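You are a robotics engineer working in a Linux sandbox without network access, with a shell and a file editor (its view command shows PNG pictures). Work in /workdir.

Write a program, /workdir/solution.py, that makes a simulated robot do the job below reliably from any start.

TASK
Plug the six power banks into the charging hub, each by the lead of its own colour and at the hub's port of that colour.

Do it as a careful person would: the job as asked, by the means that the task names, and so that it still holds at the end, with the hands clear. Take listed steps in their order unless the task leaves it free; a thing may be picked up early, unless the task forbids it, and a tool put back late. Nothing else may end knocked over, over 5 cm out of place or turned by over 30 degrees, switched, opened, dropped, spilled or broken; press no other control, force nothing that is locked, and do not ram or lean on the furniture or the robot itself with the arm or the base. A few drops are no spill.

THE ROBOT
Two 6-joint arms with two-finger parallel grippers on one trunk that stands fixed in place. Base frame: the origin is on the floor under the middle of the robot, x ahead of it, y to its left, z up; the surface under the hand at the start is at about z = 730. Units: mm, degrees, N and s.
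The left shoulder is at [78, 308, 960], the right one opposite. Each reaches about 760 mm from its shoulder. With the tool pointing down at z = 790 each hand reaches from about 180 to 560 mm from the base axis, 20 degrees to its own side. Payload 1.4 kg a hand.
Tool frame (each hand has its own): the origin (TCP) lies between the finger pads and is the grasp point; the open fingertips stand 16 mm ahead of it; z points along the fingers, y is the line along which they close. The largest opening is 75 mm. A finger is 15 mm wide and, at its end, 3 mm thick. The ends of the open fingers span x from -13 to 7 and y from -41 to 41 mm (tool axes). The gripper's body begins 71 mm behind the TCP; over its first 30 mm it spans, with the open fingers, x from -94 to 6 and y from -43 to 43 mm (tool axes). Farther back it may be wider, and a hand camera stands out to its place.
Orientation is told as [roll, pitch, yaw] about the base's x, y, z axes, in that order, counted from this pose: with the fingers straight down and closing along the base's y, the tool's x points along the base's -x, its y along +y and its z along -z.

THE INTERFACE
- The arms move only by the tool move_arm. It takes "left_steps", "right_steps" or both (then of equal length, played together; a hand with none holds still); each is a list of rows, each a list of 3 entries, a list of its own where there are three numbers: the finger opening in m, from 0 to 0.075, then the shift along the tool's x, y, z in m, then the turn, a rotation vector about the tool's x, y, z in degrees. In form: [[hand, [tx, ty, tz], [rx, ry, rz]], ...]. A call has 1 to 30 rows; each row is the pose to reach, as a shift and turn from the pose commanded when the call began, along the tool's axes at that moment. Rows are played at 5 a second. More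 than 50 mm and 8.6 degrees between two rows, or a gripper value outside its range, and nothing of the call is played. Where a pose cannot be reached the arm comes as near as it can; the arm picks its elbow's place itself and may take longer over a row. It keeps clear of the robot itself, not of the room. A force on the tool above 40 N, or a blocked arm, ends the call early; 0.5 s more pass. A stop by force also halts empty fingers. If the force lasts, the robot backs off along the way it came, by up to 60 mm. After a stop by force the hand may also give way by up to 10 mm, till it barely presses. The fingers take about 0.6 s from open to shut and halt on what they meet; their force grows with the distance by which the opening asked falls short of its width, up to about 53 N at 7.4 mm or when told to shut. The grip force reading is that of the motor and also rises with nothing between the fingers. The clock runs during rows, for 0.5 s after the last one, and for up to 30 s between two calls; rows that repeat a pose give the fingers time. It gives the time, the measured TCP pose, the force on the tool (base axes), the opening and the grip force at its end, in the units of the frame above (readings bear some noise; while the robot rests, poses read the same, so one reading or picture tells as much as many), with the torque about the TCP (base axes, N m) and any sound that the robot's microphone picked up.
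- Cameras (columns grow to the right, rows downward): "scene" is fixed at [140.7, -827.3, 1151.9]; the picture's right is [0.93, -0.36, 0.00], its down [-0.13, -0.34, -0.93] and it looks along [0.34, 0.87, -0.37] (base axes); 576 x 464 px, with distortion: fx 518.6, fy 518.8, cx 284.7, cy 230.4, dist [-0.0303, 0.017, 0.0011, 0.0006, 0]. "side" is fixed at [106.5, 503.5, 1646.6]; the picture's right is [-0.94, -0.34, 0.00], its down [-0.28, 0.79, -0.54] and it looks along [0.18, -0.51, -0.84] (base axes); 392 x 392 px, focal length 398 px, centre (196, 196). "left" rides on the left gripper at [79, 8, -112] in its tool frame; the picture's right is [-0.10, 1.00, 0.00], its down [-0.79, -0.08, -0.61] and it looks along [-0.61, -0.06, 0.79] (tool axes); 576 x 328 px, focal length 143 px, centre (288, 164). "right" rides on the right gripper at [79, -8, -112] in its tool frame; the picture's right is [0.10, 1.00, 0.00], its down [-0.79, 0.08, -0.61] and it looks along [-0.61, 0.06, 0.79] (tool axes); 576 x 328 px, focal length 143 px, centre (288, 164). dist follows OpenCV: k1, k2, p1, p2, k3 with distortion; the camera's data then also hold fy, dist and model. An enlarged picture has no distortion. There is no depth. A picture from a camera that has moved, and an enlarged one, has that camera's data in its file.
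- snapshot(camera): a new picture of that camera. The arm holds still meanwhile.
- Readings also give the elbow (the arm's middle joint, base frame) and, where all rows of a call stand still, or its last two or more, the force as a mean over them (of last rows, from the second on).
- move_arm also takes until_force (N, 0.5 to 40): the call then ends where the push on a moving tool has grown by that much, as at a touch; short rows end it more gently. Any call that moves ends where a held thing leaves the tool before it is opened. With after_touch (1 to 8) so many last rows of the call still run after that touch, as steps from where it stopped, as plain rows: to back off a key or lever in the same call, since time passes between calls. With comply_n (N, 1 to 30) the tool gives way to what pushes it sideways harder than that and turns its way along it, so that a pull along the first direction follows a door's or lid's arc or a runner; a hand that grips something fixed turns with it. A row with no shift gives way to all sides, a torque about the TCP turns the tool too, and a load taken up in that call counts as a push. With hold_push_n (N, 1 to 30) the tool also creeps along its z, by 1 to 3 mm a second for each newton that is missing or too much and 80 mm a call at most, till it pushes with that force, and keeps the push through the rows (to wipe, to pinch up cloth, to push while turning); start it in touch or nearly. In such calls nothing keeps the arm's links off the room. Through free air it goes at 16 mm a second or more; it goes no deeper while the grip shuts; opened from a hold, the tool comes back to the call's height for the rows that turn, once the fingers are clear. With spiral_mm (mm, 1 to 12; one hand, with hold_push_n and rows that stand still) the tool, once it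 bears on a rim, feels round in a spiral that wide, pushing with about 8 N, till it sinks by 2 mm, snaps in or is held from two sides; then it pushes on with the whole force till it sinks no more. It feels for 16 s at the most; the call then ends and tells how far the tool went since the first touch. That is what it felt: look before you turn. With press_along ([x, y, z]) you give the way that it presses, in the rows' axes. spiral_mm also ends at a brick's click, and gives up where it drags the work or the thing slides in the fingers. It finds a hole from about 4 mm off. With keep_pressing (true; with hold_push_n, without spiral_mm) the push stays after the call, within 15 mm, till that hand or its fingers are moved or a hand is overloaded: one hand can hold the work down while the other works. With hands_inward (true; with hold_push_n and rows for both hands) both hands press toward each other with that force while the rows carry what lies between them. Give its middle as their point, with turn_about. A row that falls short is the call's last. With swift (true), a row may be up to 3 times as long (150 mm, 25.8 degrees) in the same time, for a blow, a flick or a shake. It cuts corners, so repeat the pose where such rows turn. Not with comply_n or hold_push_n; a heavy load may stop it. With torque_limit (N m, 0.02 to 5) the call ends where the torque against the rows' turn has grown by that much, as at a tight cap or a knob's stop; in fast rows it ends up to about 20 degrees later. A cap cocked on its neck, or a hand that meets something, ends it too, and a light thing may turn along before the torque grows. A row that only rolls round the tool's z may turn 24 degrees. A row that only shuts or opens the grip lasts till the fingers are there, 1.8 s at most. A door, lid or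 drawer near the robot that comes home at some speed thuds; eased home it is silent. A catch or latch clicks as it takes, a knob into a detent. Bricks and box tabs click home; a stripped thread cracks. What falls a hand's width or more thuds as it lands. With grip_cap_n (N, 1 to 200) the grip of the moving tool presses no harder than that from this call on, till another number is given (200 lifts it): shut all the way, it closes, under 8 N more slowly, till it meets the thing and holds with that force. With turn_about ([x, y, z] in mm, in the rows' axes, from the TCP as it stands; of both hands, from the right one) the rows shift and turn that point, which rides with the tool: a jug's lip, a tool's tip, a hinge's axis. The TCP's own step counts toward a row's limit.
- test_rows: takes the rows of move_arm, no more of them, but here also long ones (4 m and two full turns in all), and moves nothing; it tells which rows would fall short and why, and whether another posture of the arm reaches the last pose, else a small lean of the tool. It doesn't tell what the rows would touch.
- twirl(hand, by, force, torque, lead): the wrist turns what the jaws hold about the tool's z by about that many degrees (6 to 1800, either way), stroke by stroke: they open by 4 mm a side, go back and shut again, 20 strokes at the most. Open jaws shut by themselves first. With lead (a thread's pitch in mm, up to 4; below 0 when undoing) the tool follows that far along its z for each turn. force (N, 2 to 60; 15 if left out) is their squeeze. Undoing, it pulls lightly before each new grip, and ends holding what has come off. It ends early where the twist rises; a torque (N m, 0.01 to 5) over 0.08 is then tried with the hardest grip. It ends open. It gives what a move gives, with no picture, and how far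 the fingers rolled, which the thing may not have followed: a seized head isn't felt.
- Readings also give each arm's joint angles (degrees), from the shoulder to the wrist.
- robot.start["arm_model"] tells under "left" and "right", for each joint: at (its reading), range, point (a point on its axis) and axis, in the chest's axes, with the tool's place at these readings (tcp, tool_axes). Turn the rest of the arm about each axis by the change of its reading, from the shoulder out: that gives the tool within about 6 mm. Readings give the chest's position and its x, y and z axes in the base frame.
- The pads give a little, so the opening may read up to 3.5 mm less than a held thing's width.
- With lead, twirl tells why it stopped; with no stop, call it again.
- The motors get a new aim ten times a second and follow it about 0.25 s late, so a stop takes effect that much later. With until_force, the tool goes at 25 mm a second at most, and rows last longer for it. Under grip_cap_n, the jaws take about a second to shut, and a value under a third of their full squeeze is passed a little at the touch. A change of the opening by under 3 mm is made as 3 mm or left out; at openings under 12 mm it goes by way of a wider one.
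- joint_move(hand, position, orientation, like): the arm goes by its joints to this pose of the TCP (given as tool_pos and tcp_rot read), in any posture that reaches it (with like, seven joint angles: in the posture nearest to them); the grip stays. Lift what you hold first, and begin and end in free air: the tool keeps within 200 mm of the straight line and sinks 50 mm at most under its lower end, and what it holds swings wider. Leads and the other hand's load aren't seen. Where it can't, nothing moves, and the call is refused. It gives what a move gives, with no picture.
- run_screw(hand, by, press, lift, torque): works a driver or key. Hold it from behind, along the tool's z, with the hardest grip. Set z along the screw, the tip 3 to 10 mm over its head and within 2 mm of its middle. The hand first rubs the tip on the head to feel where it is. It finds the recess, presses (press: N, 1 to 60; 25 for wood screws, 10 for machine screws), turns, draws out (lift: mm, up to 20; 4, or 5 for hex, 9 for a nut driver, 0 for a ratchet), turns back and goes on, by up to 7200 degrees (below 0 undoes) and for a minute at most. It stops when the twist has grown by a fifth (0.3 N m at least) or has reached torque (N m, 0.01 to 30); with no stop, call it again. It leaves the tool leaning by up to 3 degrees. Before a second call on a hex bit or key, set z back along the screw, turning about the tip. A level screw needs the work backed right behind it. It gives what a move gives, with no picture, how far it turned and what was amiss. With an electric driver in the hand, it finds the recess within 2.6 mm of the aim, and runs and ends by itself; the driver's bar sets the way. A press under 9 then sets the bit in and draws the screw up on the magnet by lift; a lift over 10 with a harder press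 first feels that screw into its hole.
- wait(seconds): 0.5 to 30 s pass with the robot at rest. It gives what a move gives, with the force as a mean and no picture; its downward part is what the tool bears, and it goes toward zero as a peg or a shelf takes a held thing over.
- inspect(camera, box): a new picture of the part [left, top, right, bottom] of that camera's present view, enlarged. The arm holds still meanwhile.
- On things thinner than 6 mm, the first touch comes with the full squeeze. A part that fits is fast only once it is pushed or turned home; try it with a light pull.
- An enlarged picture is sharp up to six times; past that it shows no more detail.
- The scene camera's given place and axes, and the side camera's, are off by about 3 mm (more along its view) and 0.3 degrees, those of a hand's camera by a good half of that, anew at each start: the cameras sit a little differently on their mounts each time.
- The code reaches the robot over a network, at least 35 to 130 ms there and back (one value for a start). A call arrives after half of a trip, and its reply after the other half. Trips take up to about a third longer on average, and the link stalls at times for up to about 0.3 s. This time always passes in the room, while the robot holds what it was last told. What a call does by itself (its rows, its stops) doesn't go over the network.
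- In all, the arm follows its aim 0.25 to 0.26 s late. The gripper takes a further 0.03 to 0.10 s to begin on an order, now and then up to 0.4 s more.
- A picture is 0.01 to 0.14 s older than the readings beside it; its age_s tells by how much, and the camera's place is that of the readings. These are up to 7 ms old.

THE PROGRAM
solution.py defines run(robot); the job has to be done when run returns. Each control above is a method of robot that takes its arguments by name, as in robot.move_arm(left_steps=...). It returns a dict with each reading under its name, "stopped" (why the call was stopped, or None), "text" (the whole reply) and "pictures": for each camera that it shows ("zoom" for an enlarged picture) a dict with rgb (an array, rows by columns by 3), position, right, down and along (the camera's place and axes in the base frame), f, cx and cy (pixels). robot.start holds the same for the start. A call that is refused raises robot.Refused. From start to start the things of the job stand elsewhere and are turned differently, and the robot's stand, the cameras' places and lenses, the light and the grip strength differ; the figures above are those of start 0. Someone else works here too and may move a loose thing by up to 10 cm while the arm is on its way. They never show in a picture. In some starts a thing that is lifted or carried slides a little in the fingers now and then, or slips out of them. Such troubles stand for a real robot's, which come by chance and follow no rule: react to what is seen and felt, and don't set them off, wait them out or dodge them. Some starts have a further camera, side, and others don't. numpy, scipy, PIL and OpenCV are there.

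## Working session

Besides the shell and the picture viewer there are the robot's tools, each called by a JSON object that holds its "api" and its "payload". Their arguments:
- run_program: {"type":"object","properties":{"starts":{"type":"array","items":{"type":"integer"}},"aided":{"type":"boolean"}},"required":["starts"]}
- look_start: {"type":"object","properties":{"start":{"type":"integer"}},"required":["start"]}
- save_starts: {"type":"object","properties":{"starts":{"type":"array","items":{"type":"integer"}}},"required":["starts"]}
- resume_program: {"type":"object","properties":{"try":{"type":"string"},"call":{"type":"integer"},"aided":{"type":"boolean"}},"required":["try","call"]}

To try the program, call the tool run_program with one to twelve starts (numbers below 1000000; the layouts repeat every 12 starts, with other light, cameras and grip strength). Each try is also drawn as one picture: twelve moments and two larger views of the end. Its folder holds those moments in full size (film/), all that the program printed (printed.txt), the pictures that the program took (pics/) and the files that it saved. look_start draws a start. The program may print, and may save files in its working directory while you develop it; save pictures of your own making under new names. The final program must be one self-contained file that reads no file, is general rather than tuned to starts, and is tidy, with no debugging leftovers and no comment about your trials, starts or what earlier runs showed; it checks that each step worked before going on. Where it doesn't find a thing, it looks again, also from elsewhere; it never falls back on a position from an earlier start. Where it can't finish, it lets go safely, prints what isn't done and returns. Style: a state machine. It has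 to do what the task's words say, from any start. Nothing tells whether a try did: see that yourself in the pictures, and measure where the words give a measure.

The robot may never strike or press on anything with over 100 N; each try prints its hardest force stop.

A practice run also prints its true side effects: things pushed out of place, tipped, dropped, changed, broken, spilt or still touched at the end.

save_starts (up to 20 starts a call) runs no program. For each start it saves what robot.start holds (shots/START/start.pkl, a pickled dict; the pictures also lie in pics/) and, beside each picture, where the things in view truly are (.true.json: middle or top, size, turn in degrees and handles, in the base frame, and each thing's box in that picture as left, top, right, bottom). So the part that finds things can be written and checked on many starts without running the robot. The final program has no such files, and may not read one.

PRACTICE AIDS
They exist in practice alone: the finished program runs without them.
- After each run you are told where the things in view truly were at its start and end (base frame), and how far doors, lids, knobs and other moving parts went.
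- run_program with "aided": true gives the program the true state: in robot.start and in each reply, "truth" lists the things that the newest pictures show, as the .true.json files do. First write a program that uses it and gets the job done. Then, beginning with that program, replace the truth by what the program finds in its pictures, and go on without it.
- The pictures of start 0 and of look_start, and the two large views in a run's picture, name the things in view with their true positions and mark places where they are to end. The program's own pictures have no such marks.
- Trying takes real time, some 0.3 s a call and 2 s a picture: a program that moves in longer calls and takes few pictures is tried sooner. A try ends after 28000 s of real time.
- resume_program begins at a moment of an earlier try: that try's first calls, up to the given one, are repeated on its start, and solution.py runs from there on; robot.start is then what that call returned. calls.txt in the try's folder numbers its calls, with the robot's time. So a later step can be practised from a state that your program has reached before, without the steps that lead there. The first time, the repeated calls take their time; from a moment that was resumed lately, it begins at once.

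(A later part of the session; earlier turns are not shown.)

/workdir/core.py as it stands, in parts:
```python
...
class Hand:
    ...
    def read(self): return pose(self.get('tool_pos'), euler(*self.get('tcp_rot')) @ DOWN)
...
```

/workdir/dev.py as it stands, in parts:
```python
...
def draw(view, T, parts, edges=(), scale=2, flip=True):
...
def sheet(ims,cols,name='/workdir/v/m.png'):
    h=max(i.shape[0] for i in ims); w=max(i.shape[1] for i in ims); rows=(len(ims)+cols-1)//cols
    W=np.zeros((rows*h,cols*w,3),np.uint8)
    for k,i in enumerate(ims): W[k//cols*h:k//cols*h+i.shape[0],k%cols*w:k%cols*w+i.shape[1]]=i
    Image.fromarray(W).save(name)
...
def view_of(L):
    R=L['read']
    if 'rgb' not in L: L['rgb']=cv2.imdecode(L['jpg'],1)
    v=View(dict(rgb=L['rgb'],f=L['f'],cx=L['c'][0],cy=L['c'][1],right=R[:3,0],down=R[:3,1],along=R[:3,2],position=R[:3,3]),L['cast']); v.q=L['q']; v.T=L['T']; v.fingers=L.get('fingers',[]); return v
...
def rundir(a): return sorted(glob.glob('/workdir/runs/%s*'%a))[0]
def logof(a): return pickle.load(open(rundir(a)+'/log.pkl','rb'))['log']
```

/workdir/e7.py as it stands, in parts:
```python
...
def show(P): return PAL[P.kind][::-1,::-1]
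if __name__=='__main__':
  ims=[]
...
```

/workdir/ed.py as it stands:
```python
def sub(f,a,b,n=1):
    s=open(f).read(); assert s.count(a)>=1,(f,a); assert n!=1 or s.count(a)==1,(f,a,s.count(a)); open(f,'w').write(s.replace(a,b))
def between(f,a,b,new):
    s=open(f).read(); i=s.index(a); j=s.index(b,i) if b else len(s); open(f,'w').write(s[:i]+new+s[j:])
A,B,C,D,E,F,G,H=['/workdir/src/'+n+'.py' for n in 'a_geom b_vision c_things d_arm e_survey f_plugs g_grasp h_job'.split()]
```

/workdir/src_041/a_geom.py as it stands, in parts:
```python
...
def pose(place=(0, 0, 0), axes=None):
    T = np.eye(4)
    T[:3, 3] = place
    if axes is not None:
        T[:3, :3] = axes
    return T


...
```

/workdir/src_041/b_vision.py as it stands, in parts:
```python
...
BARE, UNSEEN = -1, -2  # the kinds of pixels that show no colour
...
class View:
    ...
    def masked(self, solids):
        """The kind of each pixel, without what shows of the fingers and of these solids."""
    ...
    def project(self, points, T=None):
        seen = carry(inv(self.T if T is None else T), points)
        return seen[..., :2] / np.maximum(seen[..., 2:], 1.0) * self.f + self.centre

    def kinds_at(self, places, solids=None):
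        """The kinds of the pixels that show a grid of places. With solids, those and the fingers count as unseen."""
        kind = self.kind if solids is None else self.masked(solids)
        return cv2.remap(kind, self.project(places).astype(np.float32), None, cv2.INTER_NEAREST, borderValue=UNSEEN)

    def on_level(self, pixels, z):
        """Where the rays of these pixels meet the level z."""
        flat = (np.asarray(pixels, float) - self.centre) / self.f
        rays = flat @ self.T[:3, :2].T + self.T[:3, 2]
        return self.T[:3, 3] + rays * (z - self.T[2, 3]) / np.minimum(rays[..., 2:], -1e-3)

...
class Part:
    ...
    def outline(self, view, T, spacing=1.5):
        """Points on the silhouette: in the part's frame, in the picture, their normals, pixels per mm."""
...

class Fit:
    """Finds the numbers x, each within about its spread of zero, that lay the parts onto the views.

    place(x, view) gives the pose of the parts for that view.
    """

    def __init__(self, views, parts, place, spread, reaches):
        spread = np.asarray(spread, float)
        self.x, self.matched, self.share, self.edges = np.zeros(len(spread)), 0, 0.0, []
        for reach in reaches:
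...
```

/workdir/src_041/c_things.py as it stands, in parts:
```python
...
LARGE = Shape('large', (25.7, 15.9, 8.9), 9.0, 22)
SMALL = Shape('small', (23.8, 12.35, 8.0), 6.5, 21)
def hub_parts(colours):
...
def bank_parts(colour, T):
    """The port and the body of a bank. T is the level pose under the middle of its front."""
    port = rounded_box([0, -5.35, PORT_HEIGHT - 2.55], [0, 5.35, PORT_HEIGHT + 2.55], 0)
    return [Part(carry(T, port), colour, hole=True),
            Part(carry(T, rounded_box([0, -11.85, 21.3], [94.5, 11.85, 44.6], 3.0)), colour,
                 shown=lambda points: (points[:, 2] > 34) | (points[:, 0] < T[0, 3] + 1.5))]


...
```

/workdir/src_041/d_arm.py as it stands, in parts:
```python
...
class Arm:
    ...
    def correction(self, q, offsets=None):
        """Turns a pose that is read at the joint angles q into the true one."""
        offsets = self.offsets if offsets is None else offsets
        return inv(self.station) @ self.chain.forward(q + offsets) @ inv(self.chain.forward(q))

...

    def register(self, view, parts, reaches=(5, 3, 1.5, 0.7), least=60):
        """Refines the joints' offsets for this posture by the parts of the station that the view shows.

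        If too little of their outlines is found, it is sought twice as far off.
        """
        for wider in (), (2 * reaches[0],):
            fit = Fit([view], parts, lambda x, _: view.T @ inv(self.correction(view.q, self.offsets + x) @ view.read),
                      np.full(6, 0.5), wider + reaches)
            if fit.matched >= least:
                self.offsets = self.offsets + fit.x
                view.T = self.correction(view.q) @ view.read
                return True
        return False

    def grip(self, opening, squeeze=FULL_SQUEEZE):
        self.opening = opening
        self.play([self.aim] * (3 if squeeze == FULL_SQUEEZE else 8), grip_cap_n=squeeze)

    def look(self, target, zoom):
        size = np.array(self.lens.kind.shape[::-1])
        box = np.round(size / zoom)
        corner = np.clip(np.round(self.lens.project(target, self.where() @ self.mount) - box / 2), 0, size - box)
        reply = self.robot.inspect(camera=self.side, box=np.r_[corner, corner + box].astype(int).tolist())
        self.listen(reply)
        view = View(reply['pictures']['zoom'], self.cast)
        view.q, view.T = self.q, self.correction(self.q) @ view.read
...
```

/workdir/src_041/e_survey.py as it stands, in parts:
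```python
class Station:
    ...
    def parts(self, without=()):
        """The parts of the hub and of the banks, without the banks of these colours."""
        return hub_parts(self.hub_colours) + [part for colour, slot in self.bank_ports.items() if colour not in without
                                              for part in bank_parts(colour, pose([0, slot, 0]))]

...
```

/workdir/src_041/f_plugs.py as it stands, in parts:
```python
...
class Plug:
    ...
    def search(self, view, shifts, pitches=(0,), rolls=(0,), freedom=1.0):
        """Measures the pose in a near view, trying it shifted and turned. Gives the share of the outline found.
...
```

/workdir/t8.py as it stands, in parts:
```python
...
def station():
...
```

View /workdir/v/m.png

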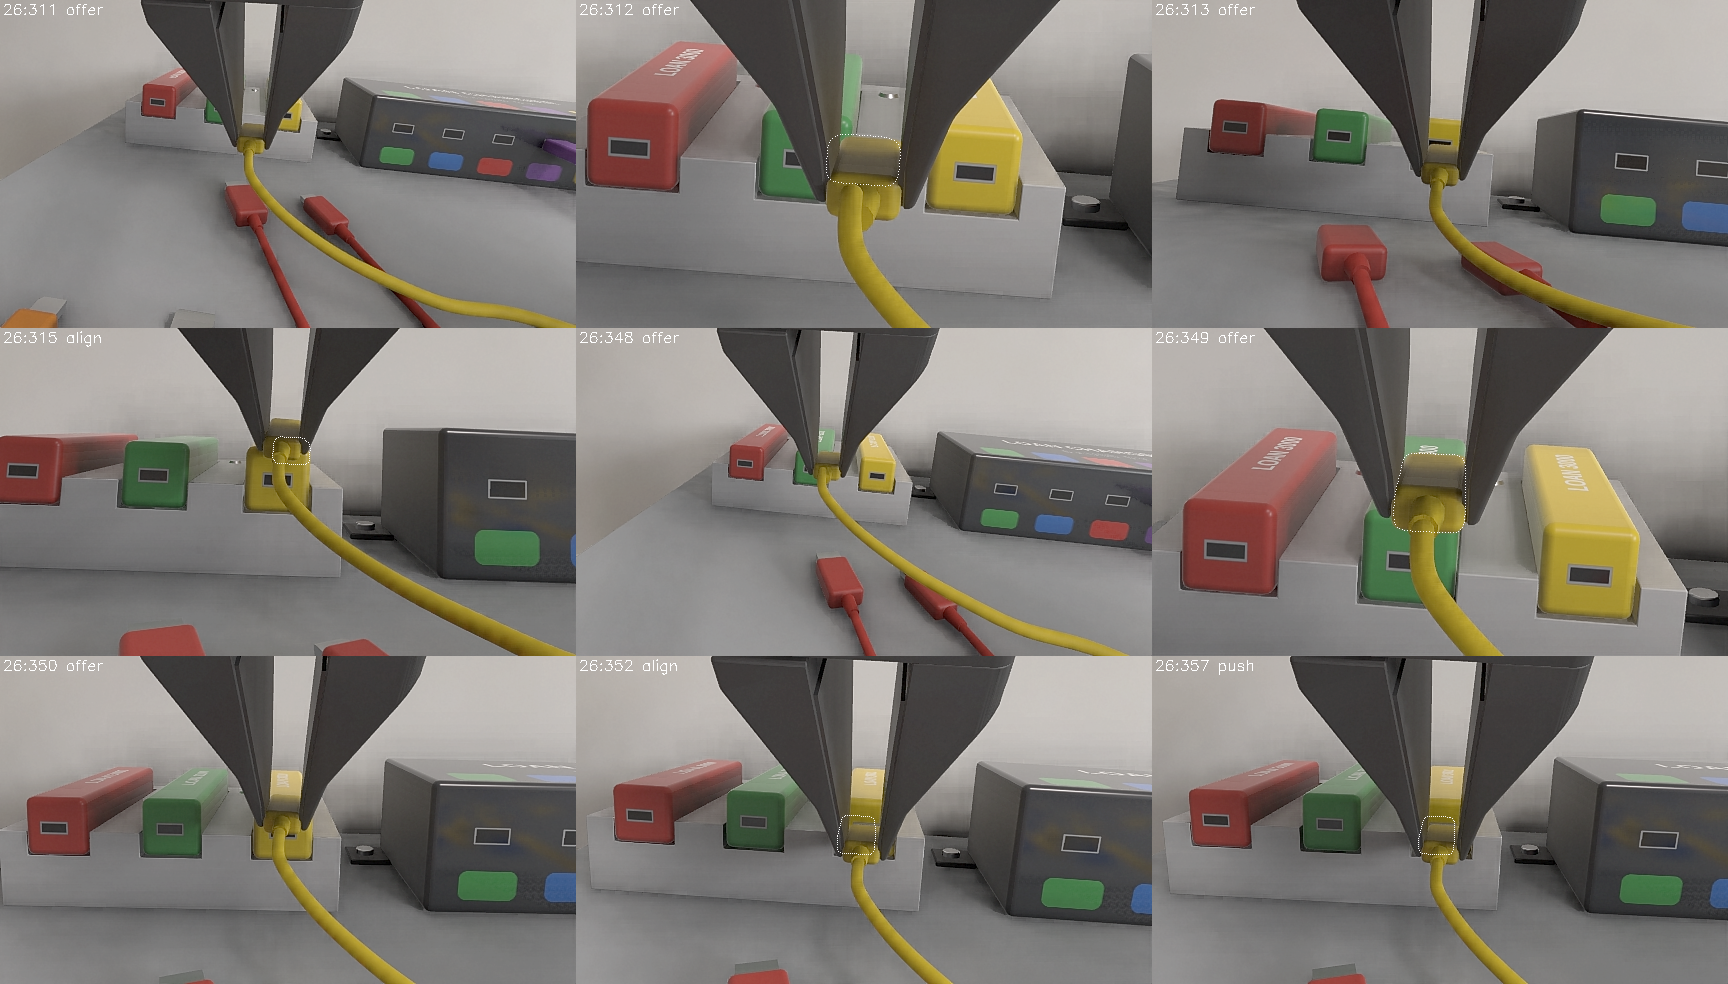

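```bash
cd /workdir; cat > e42.py <<'EOF'
# e42.py RUN:i,j  station overlay
from dev import *
PORTS={0:265,3:220,2:175,4:-175,1:-220,5:-265}
PARTS=hub_parts([3,4,0,5,2,1])+[p for c,y in PORTS.items() for p in bank_parts(c,pose([0,y,0]))]
if __name__=='__main__':
  ims=[]
  for a in sys.argv[1:]:
    r,ii=a.split(':'); L=logof(r)
    for i in ii.split(','):
        l=L[int(i)]; v=view_of(l)
        im=draw(v,pose(),PARTS,(),1).copy()
        cv2.putText(im,r[9:]+':'+i+' '+l['tag']+' '+str(l.get('reg')),(2,14),0,.5,(255,0,0)); ims.append(im)
        print(i,l['side'],l['offsets'].round(1),l['q'].round(0),l['T'][:3,3].round(0))
  sheet(ims,3 if len(ims)>4 else 2)
EOF
python e42.py 041_start26:287,289,311,313,347,348,350,351,372
```

```text
287 right [-1.5  0.6  0.9  3.5  0.3  1.1] [ 57.  74.  30.  46. 124.  50.] [-207.  209.  105.]
289 right [-1.7  0.7  1.2  3.8  0.4  1.1] [ 53.  64.  55.  28. 123.  46.] [-186.  171.   85.]
311 right [-1.6  0.1  2.4  2.8  0.6  1. ] [ 57.  78.  19.  53. 124.  53.] [-210.  216.  111.]
313 right [-1.6  0.1  2.4  2.8  0.6  1. ] [ 56.  62.  68.   9. 135.  44.] [-193.  173.   38.]
347 right [-1.6  0.5  1.1  3.4  0.2  1.4] [ 27.  36. 118.  20. 129.  86.] [-188.  -49.   56.]
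348 right [-1.6  0.5  1.1  3.4  0.2  1.4] [ 57.  74.  29.  46. 124.  49.] [-208.  209.  104.]
350 right [-1.4  1.   1.7  4.   0.2  1. ] [ 52.  66.  51.  28. 124.  48.] [-176.  177.   79.]
351 right [-1.4  1.   1.7  4.   0.2  1. ] [ 51.  68.  47.  31. 123.  47.] [-173.  176.   78.]
372 right [-1.6  0.5  1.2  3.5  0.1  1.7] [ 57.  73.  31.  45. 124.  49.] [-201.  208.  109.]
```

View /workdir/v/m.png

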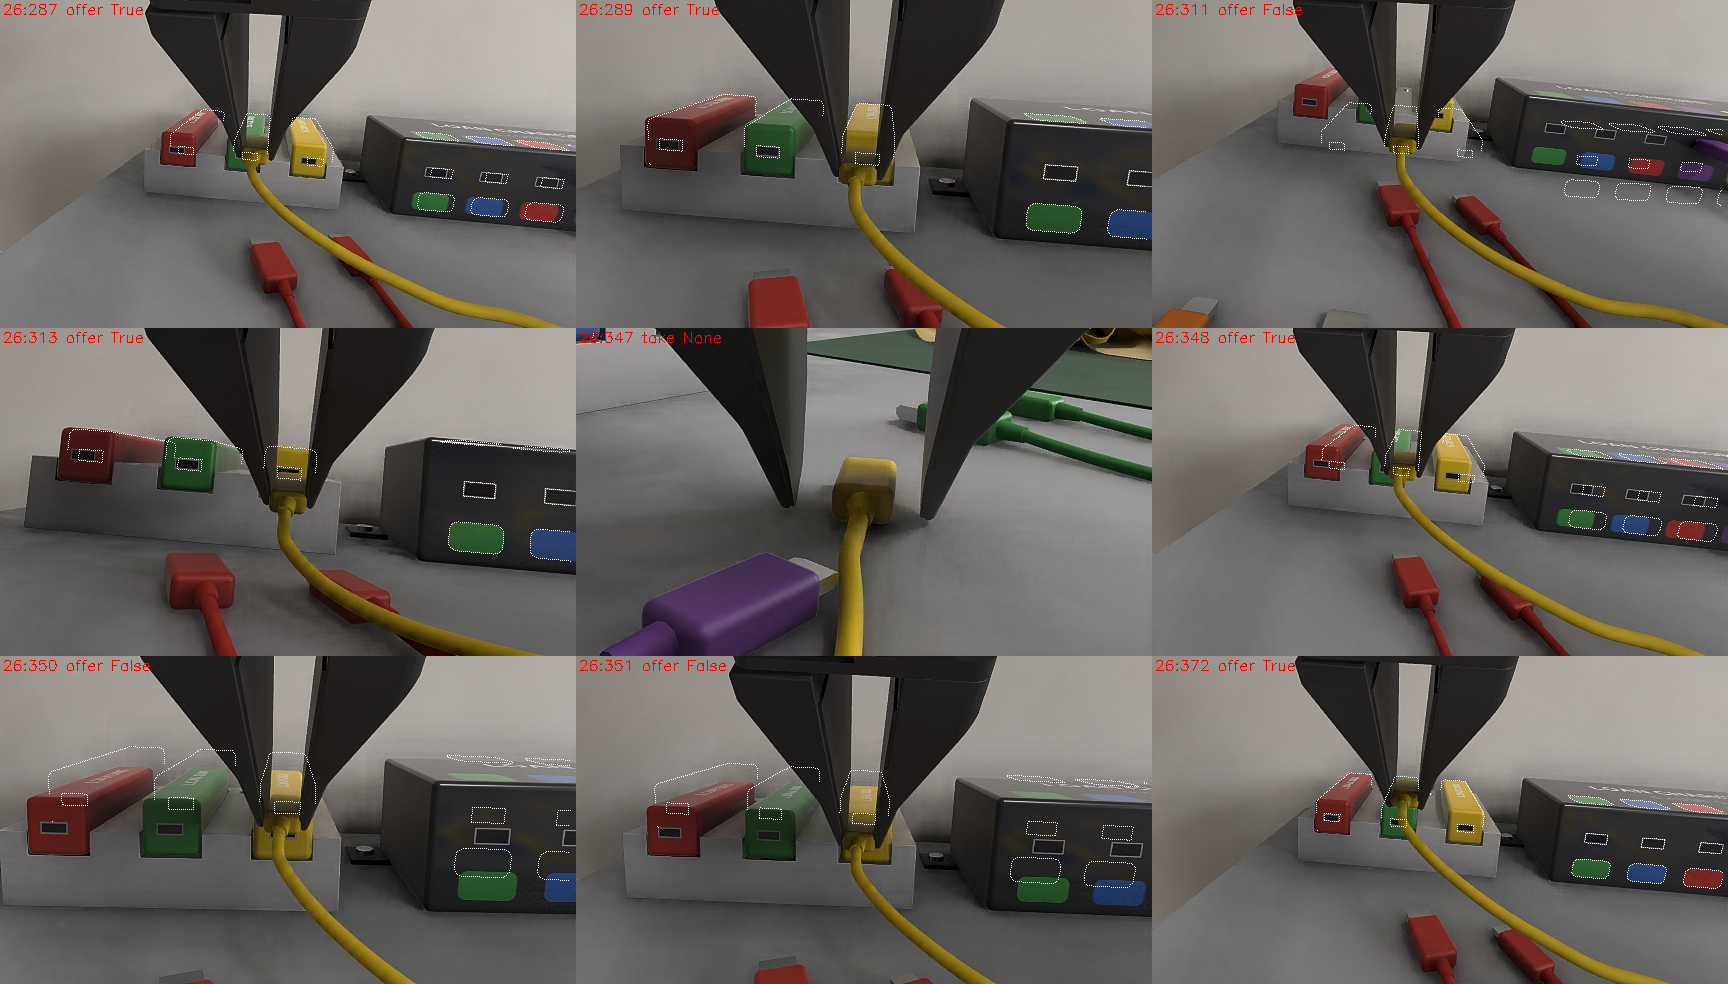

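```bash
cd /workdir; cat > e43.py <<'EOF'
# insertions by tilt
import glob,re,collections
rows=collections.defaultdict(list)
for d in sorted(glob.glob('/workdir/runs/03[3-7]*')+glob.glob('/workdir/runs/04[1-9]*')):
    try: txt=open(d+'/out.txt').read()
    except: continue
    for blk in txt.split('> study')[1:]:
        blk=blk.split('> scan')[0].split('> review')[0]
        m=re.search(r'grasp (\w+) firm tilt (\d+)',blk)
        if not m or '> offer' not in blk: continue
        w=blk.split()
        rows[m[2]].append((d[-11:],w[0][0]+w[1][0].upper(),m[1][0],blk.count('> offer'),blk.count('  tip'),'snap' in blk))
for t,r in rows.items():
    print(t,len(r),'offers %.2f tips %.2f snap %.2f'%tuple(sum(x[k] for x in r)/len(r) for k in(3,4,5)))
print(rows['41'])
print([x for x in rows['30'] if x[3]>1 or not x[5]])
EOF
python e43.py; sed -n 1,200p src/f_plugs.py
```

```text
41 25 offers 1.40 tips 5.04 snap 0.84
30 202 offers 1.12 tips 3.51 snap 0.99
[('/033_start1', 'bS', 'l', 1, 3, True), ('/033_start3', 'oL', 'l', 1, 2, True), ('/033_start9', 'bS', 'l', 1, 4, True), ('036_start12', 'rL', 'l', 1, 2, True), ('036_start12', 'gS', 'r', 1, 2, True), ('036_start14', 'yS', 'r', 1, 2, True), ('036_start15', 'oL', 'l', 1, 3, True), ('036_start16', 'gL', 'r', 1, 3, True), ('036_start16', 'oL', 'l', 1, 4, True), ('036_start18', 'pL', 'r', 1, 3, True), ('036_start18', 'oS', 'l', 1, 2, True), ('036_start23', 'oL', 'l', 1, 5, True), ('037_start13', 'bS', 'l', 1, 2, True), ('037_start17', 'bS', 'l', 1, 3, True), ('037_start19', 'bL', 'r', 1, 3, True), ('037_start20', 'gL', 'r', 1, 3, True), ('037_start20', 'oL', 'l', 1, 0, False), ('037_start20', 'oL', 'l', 2, 11, True), ('041_start26', 'yS', 'r', 4, 21, False), ('041_start26', 'yS', 'r', 2, 6, False), ('041_start26', 'yS', 'r', 4, 9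, False), ('041_start26', 'yS', 'r', 2, 14, True), ('041_start28', 'oL', 'l', 1, 3, True), ('041_start28', 'gL', 'r', 2, 12, True), ('041_start30', 'pL', 'r', 1, 4, True)]
[('/033_start1', 'pS', 'r', 2, 11, True), ('/033_start1', 'gS', 'l', 2, 9, True), ('036_start12', 'pS', 'r', 2, 8, True), ('036_start14', 'pS', 'r', 2, 7, True), ('036_start14', 'oS', 'r', 2, 7, True), ('036_start15', 'gL', 'l', 2, 4, True), ('036_start16', 'pS', 'r', 2, 6, True), ('036_start18', 'rS', 'l', 2, 6, True), ('036_start23', 'pS', 'r', 3, 8, True), ('036_start23', 'oS', 'r', 3, 12, False), ('036_start23', 'oS', 'r', 1, 0, False), ('037_start13', 'rL', 'l', 2, 7, True), ('037_start17', 'pS', 'r', 2, 7, True), ('037_start19', 'pS', 'r', 2, 5, True), ('037_start19', 'gS', 'l', 3, 13, True), ('037_start21', 'pS', 'r', 2, 6, True), ('037_start22', 'gS', 'l', 2, 7, True), ('041_start26', 'gL', 'r', 3, 6, True), ('041_start28', 'bL', 'r', 2, 6, True), ('041_start28', 'oS', 'r', 2, 7, True), ('041_start29', 'yS', 'l', 1, 0, False), ('041_start30', 'rS', 'l', 3, 11, True)]


# ---------------------------------------------------------------- plugs on the table

UP = np.array([0, 0, 1.0])
ABOUT = pose(axes=euler(yaw=180))
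EITHER_WAY = pose(), ABOUT
STEP = 4.0
SHOWN = 0.45  # the share of its outline by which a plug counts as seen


def turning(line):
    """By how many degrees a course turns to the left in all."""
    return wrap(np.diff(yaw_of(np.diff(line, axis=0)))).sum()


class Plan:
    """The table as seen from straight above, one mm to a cell: the colour of what lies on it.

    What the view hides is filled in from an earlier plan. plugged are the colours of leads with an end in a port.
    """
    LOW, HIGH = np.array([-400, -420]), np.array([0, 400])

    def __init__(self, view, solids, plugged=(), earlier=None):
        x, y = np.mgrid[self.LOW[0]:self.HIGH[0], self.LOW[1]:self.HIGH[1]]
        self.view = view
        self.kind = self.seen = view.kinds_at(np.stack([x, y, np.full_like(x, 4)], -1), solids)
        if earlier:
            self.kind = np.where(self.seen == UNSEEN, earlier.kind, self.seen)
        self.plugged = np.isin(self.kind, plugged)
        self.raised = self.plugged * np.interp(x, [-110, -60], [0, 1]).astype(np.float32)

    def at(self, points, layer=None):
        cells = np.clip(np.round(points[..., :2] - self.LOW).astype(int), 0, self.HIGH - self.LOW - 1)
        return (self.kind if layer is None else layer)[cells[..., 0], cells[..., 1]]

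    def crowding(self, colour):
        """For each cell, how much the other leads would be in the way of taking a plug of that colour there."""
        others = (self.kind != colour) * (0.5 * (self.kind >= 0) + 0.5 * self.plugged + self.raised)
        others = np.where(self.kind == UNSEEN, 0.08, others)
        return 20 * (cv2.blur(others, (45, 49)) + cv2.blur(others, (21, 35)))

    def lumps(self, colour):
        """Places where that colour is wider than a cable, but narrower than a cloth."""
        mask = (self.seen == colour).astype(np.float32)
        seen = cv2.blur((self.seen != UNSEEN).astype(np.float32), (61, 61))
        density = cv2.GaussianBlur(mask, (0, 0), 3.5) * (cv2.blur(mask, (61, 61)) < 0.42 * seen)
        for _ in range(12):
            cell = np.unravel_index(density.argmax(), density.shape)
            if density[cell] < 0.68:
                return
            cv2.circle(density, (int(cell[1]), int(cell[0])), 15, 0, -1)
            yield self.LOW + cell

    def strands(self, colour):
        """Level poses along the cable of that colour, where it runs singly and straight."""
        own = np.argwhere(self.kind == colour) + self.LOW
        found = []
        for near in KDTree(own).query_ball_point(own[np.unique(own // 7, axis=0, return_index=True)[1]], 11):
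            if 45 < len(near) < 135:
                (thin, long), axes = np.linalg.eigh(np.cov(own[near].T))
                if thin < 3.4 and long > 26:
                    found.append(pose([*own[near].mean(0), 0], euler(yaw=wrap(yaw_of(axes[:, 1]), 180))))
        return found

    def follow(self, colour, start):
        """Follows the cable of that colour from a level pose backward, also under other cables.

        Gives a place for every step of its course, as far as it shows.
        """
        worth = cv2.GaussianBlur((self.kind == colour) - 1.0 * (self.kind == BARE), (0, 0), 1) - 0.1
        bends = np.arange(-24, 25, 6)
        paths, yaws, scores, peaks = start[None, None, :3, 3], angles(start)[2:] + 180, np.zeros(1), np.zeros(1)
        best = 0, paths[0]
        while len(paths) and paths.shape[1] < LEAD_LENGTH / STEP:
            parents, bend = np.repeat(np.arange(len(paths)), len(bends)), np.tile(bends, len(paths))
            yaws = yaws[parents] + bend
            places = paths[parents, -1] + STEP * heading(yaws)
            scores = scores[parents] + self.at(places, worth) - (bend / 26) ** 2
            peaks = np.maximum(peaks[parents], scores)
            order = np.flatnonzero(scores > peaks - 4)
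            order = order[np.argsort(-scores[order])]
            cell = (places[order, 0] // 2 * 1000 + places[order, 1] // 2) * 100 + yaws[order] % 360 // 12
            keep = order[np.sort(np.unique(cell, return_index=True)[1])[:800]]
            paths = np.concatenate([paths[parents[keep]], places[keep, None]], 1)
            yaws, scores, peaks = yaws[keep], scores[keep], peaks[keep]
            if len(keep) and scores[0] > best[0]:
                best = scores[0], paths[0]
        return best[1]

    def covers(self, colour, line):
        """The steps of a cable's course at which another cable lies on it, each with that cable's colour."""
        found = {}
        for i, (a, b) in enumerate(zip(line, line[1:])):
            frame = pose(a, euler(yaw=yaw_of(b - a)))
            around = self.at(cells(frame, (-12, 12), (-12, 12))[2])
            for kinds in self.at(cells(frame, (0, STEP - 1), (-3, 3))[2]):
                others = kinds[(kinds >= 0) & (kinds != colour)]
                if len(others) >= 3 and (kinds == colour).sum() <= 1:
                    other = np.bincount(others).argmax()
                    if (around == other).sum() > 45:
                        found[i] = other
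        return found

    def course(self, colour):
        """The longest stretch of the cable of that colour that can be followed."""
        strands = self.strands(colour)
        return max((np.r_[self.follow(colour, spot @ ABOUT)[:0:-1], self.follow(colour, spot)]
                    for spot in strands[::len(strands) // 8 + 1]),
                   key=lambda line: (self.at(line) == colour).sum(), default=np.zeros((0, 3)))

    def best_lay(self, colour, shape, middle):
        """The pose near middle at which a plug of that shape explains the colours best, and its score."""
        length, width = shape.half[:2]
        along = np.linspace(-length + 2, length - 2, 7)
        body = [(u, v) for u in along for v in np.linspace(-width + 1.2, width - 1.2, 4)]
        beside = [(u, v) for u in along for v in (-width - 3.5, width + 3.5)]
        beside += [(-length - u, v) for u in (5, 8) for v in (-6, 6)]
        ahead = [(length + u, v) for u in (5, 7, 9) for v in (-3, 0, 3)]
        cable = [(-length - u, 0) for u in (3, 5, 7, 9, 11, 13)]
        groups = ((body, 1.0), (beside, -0.7), (ahead, -0.4), (cable, 0.4))
        points = np.concatenate([group for group, _ in groups])
        weights = np.concatenate([np.full(len(group), weight / len(group)) for group, weight in groups])
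        yaws = np.arange(-180, 180, 7.5)
        turned = points @ turn(np.outer(yaws, [0, 0, 1]))[:, :2, :2].transpose(0, 2, 1)
        places = middle + np.mgrid[-9:10:1.5, -9:10:1.5].reshape(2, -1).T
        kinds = self.at(places[:, None, None] + turned, self.seen)
        scores = np.where(kinds == colour, 1.0, np.where(kinds == BARE, 0.0, 0.4)) @ weights
        place, yaw = np.unravel_index(scores.argmax(), scores.shape)
        return pose([*places[place], shape.half[2]], euler(yaw=yaws[yaw])), scores.max()

    def plugs(self, colour):
        """The plugs of that colour, surest first."""
        found = []
        for middle in self.lumps(colour):
            for shape in (LARGE, SMALL):
                T, score = self.best_lay(colour, shape, middle)
                if score > 0.8:
                    plug = Plug(colour, shape, T)
                    plug.T, share = plug.fit(self.view, T, UP, [3, 3, 6, 4, 3, 8], (3, 2, 1.2, 0.8), faint=0.25)
                    plug.trust, plug.plan = share + score / 2, self
                    found.append(plug)
        kept = []
        for plug in sorted(found, key=lambda plug: -plug.trust):
            if plug.trust > 0.9 and all(norm(plug.T[:3, 3] - other.T[:3, 3]) > 14 for other in kept):
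                kept.append(plug)
        return kept


class Plug:
    def __init__(self, colour, shape, T, lying=True):
        self.colour, self.shape, self.T, self.lying, self.trust, self.plan = colour, shape, T, lying, 0.0, None

    def fit(self, view, start, known, spread, reaches, faint):
        """Fits a pose to the plug's outline, hardly moving it along the unit vector known.

        Gives the pose, and the share of the outline that was found.
        """
        def place(x, _=None):
            return pose(x[:3] - 0.9 * known * (known @ x[:3])) @ start @ pose(axes=turn(x[3:]))

        fit = Fit([view], [Part(self.shape.body, self.colour, faint=faint, buried=self.lying)], place, spread, reaches)
        return place(fit.x), fit.share

    def contrast(self, view, T):
        """How much more of the plug's colour lies inside its outline than just outside."""
        tint = np.clip((view.layers(self.colour)[..., 3] - 0.04) / 0.08, 0, 1)
        corners = np.clip(view.project(carry(T, self.shape.body)), -2e3, 2e3).astype(np.int32)
        inside = cv2.fillConvexPoly(np.zeros(tint.shape, np.uint8), cv2.convexHull(corners), 1)
        size = 2 * round(2 * view.f / norm(T[:3, 3] - view.T[:3, 3])) + 1
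        ring = cv2.dilate(inside, np.ones((size, size))) - inside
        shown = 1 - self.lying * view.foreign(self.colour)
        return cv2.mean(tint, inside * shown)[0] - cv2.mean(tint, ring * shown)[0]

    def search(self, view, shifts, pitches=(0,), rolls=(0,), freedom=1.0):
        """Measures the pose in a near view, trying it shifted and turned. Gives the share of the outline found.

        A lying plug's height, roll and pitch are as free as freedom says. A held plug keeps its distance.
        """
        ray = self.T[:3, 3] - view.T[:3, 3]
        known = (1 - freedom) * UP if self.lying else ray / norm(ray)
        found = []
        for shift, pitch, roll in product(shifts, pitches, rolls):
            T, share = self.fit(view, self.T @ pose(shift, euler(roll, pitch)), known,
                                [4, 4, 4, 2 * freedom, 5 * freedom, 3], (4, 2.5, 1.5, 0.8, 0.5), faint=0.09)
            change = norm(T[:3, 3] - self.T[:3, 3]) + norm(turn_of(inv(self.T) @ T) * [0.2, 1, 1]) / 2
            found.append((share + self.contrast(view, T) - change / 80, share, T))
        _, share, T = max(found, key=lambda each: each[0])
        if share >= SHOWN:
            self.T = T
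        return share
```

```bash
cd /workdir; cat ed.py; cat src/a_geom.py | sed -n 1,110p; grep -c UNREG runs/03[67]*/out.txt runs/041*/out.txt | tr '\n' ' '; cat dry.py | head -60
```

```text
def sub(f,a,b,n=1):
    s=open(f).read(); assert s.count(a)>=1,(f,a); assert n!=1 or s.count(a)==1,(f,a,s.count(a)); open(f,'w').write(s.replace(a,b))
def between(f,a,b,new):
    s=open(f).read(); i=s.index(a); j=s.index(b,i) if b else len(s); open(f,'w').write(s[:i]+new+s[j:])
A,B,C,D,E,F,G,H=['/workdir/src/'+n+'.py' for n in 'a_geom b_vision c_things d_arm e_survey f_plugs g_grasp h_job'.split()]
"""Plugs six power banks into the charging hub, each by the lead of its colour and at the port of its colour.

Job, at the end of this file, is the state machine. Its states follow each other like this:

    survey > scan > choose > study > hover > descend > take > lift > offer > align > push > release > scan
    a plug that is hidden, or whose lead lies under another:   trace > pinch > pull > scan
    a plug that is out of reach, or sits badly in the hand:    lift or offer > shift > scan
    a plug that misses its port:                               align or push > withdraw > offer
    when all are in, or one is in doubt:                       review > regrip > push, and at last finish
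    after any step that did not work:                          recover > scan

Everything is found in the pictures of the two hand cameras. Units are mm, degrees and N.
"""
from itertools import permutations, product

import cv2
import numpy as np
from numpy.linalg import inv, norm
from scipy.optimize import least_squares
from scipy.spatial import KDTree
from scipy.spatial.transform import Rotation


# ---------------------------------------------------------------- poses

def turn(vector):
    return Rotation.from_rotvec(vector, degrees=True).as_matrix()


def turn_of(T):
    return Rotation.from_matrix(T[:3, :3]).as_rotvec(degrees=True)


def euler(roll=0.0, pitch=0.0, yaw=0.0):
    return Rotation.from_euler('xyz', [roll, pitch, yaw], degrees=True).as_matrix()


def angles(T):
    return Rotation.from_matrix(T[:3, :3]).as_euler('xyz', degrees=True)


def pose(place=(0, 0, 0), axes=None):
    T = np.eye(4)
    T[:3, 3] = place
    if axes is not None:
        T[:3, :3] = axes
    return T


def carry(T, points):
    return np.asarray(points) @ T[:3, :3].T + T[:3, 3]


def tool(place, tilt, yaw=0.0, roll=0.0):
    """A tool pose whose fingers point down, and forward by tilt degrees."""
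    return pose(place, euler(roll, 0, yaw) @ euler(0, -tilt) @ np.diag([-1.0, 1.0, -1.0]))


def between(A, B, share):
    return pose(A[:3, 3] + share * (B[:3, 3] - A[:3, 3]), turn(share * turn_of(B @ inv(A))) @ A[:3, :3])


def heading(yaws):
    """The level unit vectors that point along these yaws."""
    return np.stack([np.cos(np.radians(yaws)), np.sin(np.radians(yaws)), np.zeros_like(yaws)], -1)


def yaw_of(vectors):
    return np.degrees(np.arctan2(vectors[..., 1], vectors[..., 0]))


def wrap(degrees, period=360):
    return (degrees + period / 2) % period - period / 2


class Chain:
    """The kinematics of one arm, in the base frame."""
    JOINTS = [0, 1, 3, 4, 5, 6]

    def __init__(self, model, chest):
        self.zero = np.array(model['at'])[self.JOINTS]
        self.limits = np.array(model['range'])[self.JOINTS]
        self.points = carry(chest, np.array(model['point'])[self.JOINTS])
        axes = np.array(model['axis'])[self.JOINTS] @ chest[:3, :3].T
        self.axes = axes / norm(axes, axis=1, keepdims=True)
        self.home = chest @ pose(model['tcp'], Rotation.from_matrix(np.transpose(model['tool_axes'])).as_matrix())

    def links(self, q):
        """The tool's pose, and each joint's axis and a point on it."""
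        T, axes, points = np.eye(4), [], []
        for R, axis, point in zip(turn(self.axes * (q - self.zero)[:, None]), self.axes, self.points):
            axes.append(T[:3, :3] @ axis)
            points.append(carry(T, point))
            T = T @ pose(point - R @ point, R)
        return T @ self.home, np.array(axes), np.array(points)

    def forward(self, q):
        return self.links(q)[0]

    def solve(self, goal, q):
        """The joint angles near q that come closest to the goal, and by how much they miss it."""
        for _ in range(30):
            T, axes, points = self.links(q)
            error = np.r_[goal[:3, 3] - T[:3, 3], 4 * turn_of(goal @ inv(T))]
            if norm(error) < 0.005:
                break
            J = np.r_[np.radians(np.cross(axes, T[:3, 3] - points).T), 4 * axes.T]
            step = np.linalg.solve(J.T @ J + 0.02 * np.eye(6), J.T @ error)
            q = np.clip(q + step * min(1, 20 / abs(step).max()), *self.limits.T)
        return q, norm(error)
runs/036_start12/out.txt:4 runs/036_start14/out.txt:0 runs/036_start15/out.txt:0 runs/036_start16/out.txt:0 runs/036_start18/out.txt:2 runs/036_start23/out.txt:0 runs/037_start13/out.txt:0 runs/037_start17/out.txt:0 runs/037_start19/out.txt:0 runs/037_start20/out.txt:0 runs/037_start21/out.txt:0 runs/037_start22/out.txt:1 runs/041_start24/out.txt:0 runs/041_start25/out.txt:0 runs/041_start26/out.txt:10 runs/041_start27/out.txt:0 runs/041_start28/out.txt:0 runs/041_start29/out.txt:0 runs/041_start30/out.txt:0 runs/041_start31/out.txt:0 runs/041_start32/out.txt:0 runs/041_start33/out.txt:0 runs/041_start34/out.txt:0 runs/041_start35/out.txt:0 # dry run of the state machine on logged pictures, to catch exceptions
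import dev,collections,traceback
from dev import *
L=logof('023_start3'); seen=collections.Counter()
dev.LOG=L; dev.dbg=(lambda *a:print(*a)) if len(sys.argv)>1 else (lambda *a:None); dev.mark=lambda *a:''
class Stop(Exception): pass
def cp(job,state):
    seen[state.__name__]+=1
    if sum(seen.values())>N[0]: raise Stop
dev.checkpoint=cp
def play(s,aims,may_stall=False,**k):
    s.aim=s.read=aims[-1]; s.q=s.chain.solve(s.read,s.q)[0]; s.sounds.add('snap')
    s.gap=s.opening or (2 if J.tug and J.end and NOW[0] else J.grasp.width-1 if J.grasp else 0)
NOW=[0]
def look(s,target,zoom):
    cam=(s.where()@s.mount)[:3,3]
    i=min(POOL,key=lambda i:norm(L[i]['T'][:3,3]-cam)+30*abs(L[i]['f']/143-zoom)); v=view_of(L[i]); v.n=i; return v
Arm.play=play; Arm.can_go=lambda s,*g:bool(s.rows(g)); Arm.look=look; Arm.register=lambda *a,**k:True
_p=Job.pinch
def pinch(s):
    NOW[0]=1
    try: return _p(s)
    finally: NOW[0]=0
Job.pinch=pinch
import builtins; dev.print=lambda *a:seen.update(['T:'+a[0].split(':')[-1][:28]])
for POOL,seated,n in ((range(8,22),'',25),(range(144,151),'brpy',40),(range(192,198),'brpyo',25)):
    r=Fake(3); r.Refused=KeyError; J=Job(r); N=[sum(seen.values())+n]
    for a in J.arms: a.station=L[20]['station']
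    J.arm=J.arms[1]
    for port,c,b in zip(HUB_PORTS,(3,4,0,5,2,1),(220,-175,265,-265,175,-220)):
        p=End(c,LARGE,port),End(c,SMALL,b); p[0].partner,p[1].partner=p[::-1]; J.ends+=p
        for e in p: e.seated=COLOURS[c][0] in seated
    J.station.hub_colours=[3,4,0,5,2,1]; J.station.bank_ports=dict(zip((0,3,2,4,1,5),BANK_PORTS))
    for e,a,t in product(J.ends,J.arms,TILTS[::-1]):
        if a.reserve(e.port_grasp(8,t).tool_pose(0),bend=38)>=0: e.tilts[a]=t
    J.reviewed=len(seated)<5
    J.resumed=J.scan; dev.traceback=traceback
    try: J.run()
    except Stop: pass
    except Exception: traceback.print_exc()
print(dict(seen))
```

```bash
cd /workdir; cat > ed41.py <<'EOF'
from ed import *
sub(B,'''class Fit:
''','''def drift(view, parts, reach=24):
    """Places on the outlines of these parts, and the pixels at which their colours show best, within reach mm."""
    shifts, scores, places, pixels = None, 0, [], []
    for part in parts:
        if part.colour is not None and part.sign > 0 and (outline := part.outline(view, pose(), 4)):
            points, expected, normals, scale = outline
            if shifts is None:
                shifts = np.mgrid[-reach:reach:33j, -reach:reach:33j].reshape(2, -1, 1).transpose(1, 2, 0) * scale.mean()
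            inner, outer = (view.kinds_of(shifts + expected + side * normals * scale[:, None]) for side in (-1.6, 1.6))
            scores += ((inner == part.colour) & (outer != part.colour)).sum(1)
            places.append(points)
            pixels.append(expected)
    if not places:
        return np.zeros((0, 3)), np.zeros((0, 2))
    return np.concatenate(places), np.concatenate(pixels) + shifts[scores.argmax()]


class Fit:
''')
between(B,'    def kinds_at(','    def on_level(','''    def kinds_of(self, pixels, solids=None):
        """The kinds of a grid of pixels. With solids, those and the fingers count as unseen."""
        kind = self.kind if solids is None else self.masked(solids)
        return cv2.remap(kind, pixels.astype(np.float32), None, cv2.INTER_NEAREST, borderValue=UNSEEN)

    def kinds_at(self, places, solids=None):
        return self.kinds_of(self.project(places), solids)

''')
between(D,'    def register(','    def grip(','''    def register(self, view, parts, reaches=(5, 3, 1.5, 0.7), least=60):
        """Refines the joints' offsets for this posture by the parts of the station that the view shows.

        Their outlines are sought where they are expected, and where their colours are. There they must fit far better.
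        """
        def camera(offsets):
            return self.correction(view.q, offsets) @ view.read

        def fitted(start):
            fit = Fit([view], parts, lambda x, _: view.T @ inv(camera(start + x)), np.full(6, 0.5), reaches)
            return fit.matched, start + fit.x

        matched, offsets = fitted(self.offsets)
        places, pixels = drift(view, parts)
        if len(places) > 10:
            change = least_squares(lambda x: np.r_[(view.project(places, camera(self.offsets + x)) - pixels).mean(0), x],
                                   np.zeros(6), max_nfev=4).x
            more, others = fitted(self.offsets + change)
            if more > 1.25 * matched + 10:
                matched, offsets = more, others
        if matched >= least:
            self.offsets, view.T = offsets, camera(offsets)
        return matched >= least

''')
EOF
python ed41.py
cat > e44.py <<'EOF'
# re-run registration on logged views
import dev
from dev import *
from e42 import PARTS
import multiprocessing as mp, zlib, io
def arms_of(r):
    C=pickle.load(open(rundir(r)+'/check.pkl','rb'))
    class U(pickle.Unpickler):
        def persistent_load(s,i): return LARGE if i=='L' else SMALL if i=='S' else getattr(dev,i[1:]) if i[0]=='c' else None
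    job,_=U(io.BytesIO(zlib.decompress(C[min(C)]))).load(); return job
def job(r):
    J=arms_of(r); A={a.side:a for a in J.arms}; out=[]; n=0; t=0
    for i,l in enumerate(logof(r)):
        if 'reg' not in l or l['tag']=='survey': continue
        if l['tag'] in('align','push') or (l['tag']=='offer' and l['f']>340): continue
        a=A[l['side']]; a.offsets=l['offsets']; v=view_of(l); v.T=a.correction(v.q)@v.read; T0=v.T
        P=J.station.parts()
        t0=time.process_time(); ok=a.register(v,P); t+=time.process_time()-t0; n+=1
        p=np.array([0,np.clip(v.T[1,3],-265,265),33]); sc=v.f/norm(p-v.T[:3,3])
        d=norm(v.project(p)-v.project(p,l['T']))/sc; d0=norm(v.project(p)-v.project(p,T0))/sc
        if d>2.5 or ok!=l['reg']:
            m=[Fit([v],P,lambda x,_:v.T@inv(T),[1e-3],(1,)).matched for T in (l['T'],v.T)]
            out.append('%s%d %d>%d d%.0f %d>%d'%(l['tag'][:3],i,l['reg'],ok,d,*m))
    return r+' n%d %.2fs '%(n,t/n)+' | '.join(out)
if __name__=='__main__':
    RUNS=sys.argv[1:] or '041_start26 041_start28 041_start30 036_start15 036_start23 036_start12 036_start14 036_start18 036_start16 037_start13 037_start17 037_start19 037_start20 037_start21 037_start22'.split()
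    for s in mp.Pool(4).map(job,RUNS): print(s)
EOF
time python e44.py
```

```text
041_start26 n260 0.13s off287 1>1 d5 181>342 | off299 0>1 d18 1>322 | off311 0>1 d34 0>302 | off348 1>1 d9 121>342 | off385 1>1 d4 167>319 | off393 0>1 d27 1>346
041_start28 n221 0.14s stu193 1>0 d7 67>9 | rev261 1>1 d10 81>214 | rev263 1>1 d10 94>245 | rev265 1>1 d10 132>280 | rev267 1>1 d4 113>261 | rev301 1>1 d12 116>265 | rev303 1>1 d10 87>221 | rev305 1>1 d10 98>274 | rev307 1>1 d10 131>288 | rev339 1>1 d12 129>267 | rev341 1>1 d10 90>220 | rev343 1>1 d10 105>274 | rev345 1>1 d10 124>294 | rev351 1>1 d4 135>272 | rev353 1>1 d11 133>319 | rev389 1>1 d10 86>217 | rev391 1>1 d10 98>284 | rev393 1>1 d10 137>295 | rev395 1>1 d10 98>287 | rev427 1>1 d10 82>218 | rev429 1>1 d10 121>280 | rev431 1>1 d10 120>272 | rev433 1>1 d10 87>272 | rev481 1>1 d6 120>248 | rev483 1>1 d10 91>230 | rev485 1>1 d9 122>282 | rev487 1>1 d10 135>293
041_start30 n146 0.13s hov111 1>1 d24 174>370 | hov218 0>1 d122 0>82
036_start15 n180 0.12s 
036_start23 n171 0.13s hov171 1>1 d71 82>206 | hov180 1>1 d58 81>162 | hov189 1>1 d133 89>164 | hov198 1>1 d226 55>141 | off204 0>1 d6 7>234 | hov286 0>1 d543 0>69
036_start12 n115 0.13s 
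036_start14 n110 0.13s 
036_start18 n105 0.14s 
036_start16 n111 0.13s 
037_start13 n155 0.13s 
037_start17 n105 0.12s 
037_start19 n139 0.12s 
037_start20 n128 0.13s sca145 0>1 d7 6>80 | off214 0>1 d8 15>326 | rev293 1>1 d13 108>313
037_start21 n126 0.12s 
037_start22 n110 0.13s 
real	3m12.993s
user	6m16.998s
sys	0m2.671s
```

```bash
cd /workdir; cat > e45.py <<'EOF'
from e44 import *
ims=[]
for arg in sys.argv[1:]:
    r,ii=arg.split(':'); J=arms_of(r); A={a.side:a for a in J.arms}; L=logof(r)
    for i in ii.split(','):
        l=L[int(i)]; a=A[l['side']]; a.offsets=l['offsets']; v=view_of(l)
        im=draw(v,pose(),PARTS,(),1).copy(); cv2.putText(im,'old '+r[9:]+':'+i,(2,14),0,.5,(255,0,0)); ims.append(im)
        v.T=a.correction(v.q)@v.read; T0=v.T; ok=a.register(v,J.station.parts())
        print(i,ok,(a.offsets-l['offsets']).round(1),(v.T[:3,3]-T0[:3,3]).round(1))
        ims.append(draw(v,pose(),PARTS,(),1).copy())
sheet([cv2.resize(i,None,fx=.75,fy=.75,interpolation=cv2.INTER_AREA) for i in ims],4)
EOF
python e45.py 036_start23:171,198,286 041_start30:111,218 041_start28:193
```

```text
171 True [-0.2  0.6 -1.  -0.3  0.3 -0.3] [ 5.   1.5 -0.4]
198 True [-0.3  0.1 -0.3 -0.7  0.1 -0.1] [3.9 0.4 0.3]
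286 True [ 0.2 -0.2 -0.2 -0.3 -0.2 -0.1] [1.4 3.2 1.2]
111 True [-0.4 -0.2  0.3  1.1  0.5 -0.2] [-0.4 -5.8  1.8]
218 True [-0.3  0.4  0.3  0.4  0.3 -0.1] [ 1.2 -4.5 -3.6]
193 False [0. 0. 0. 0. 0. 0.] [0. 0. 0.]
```

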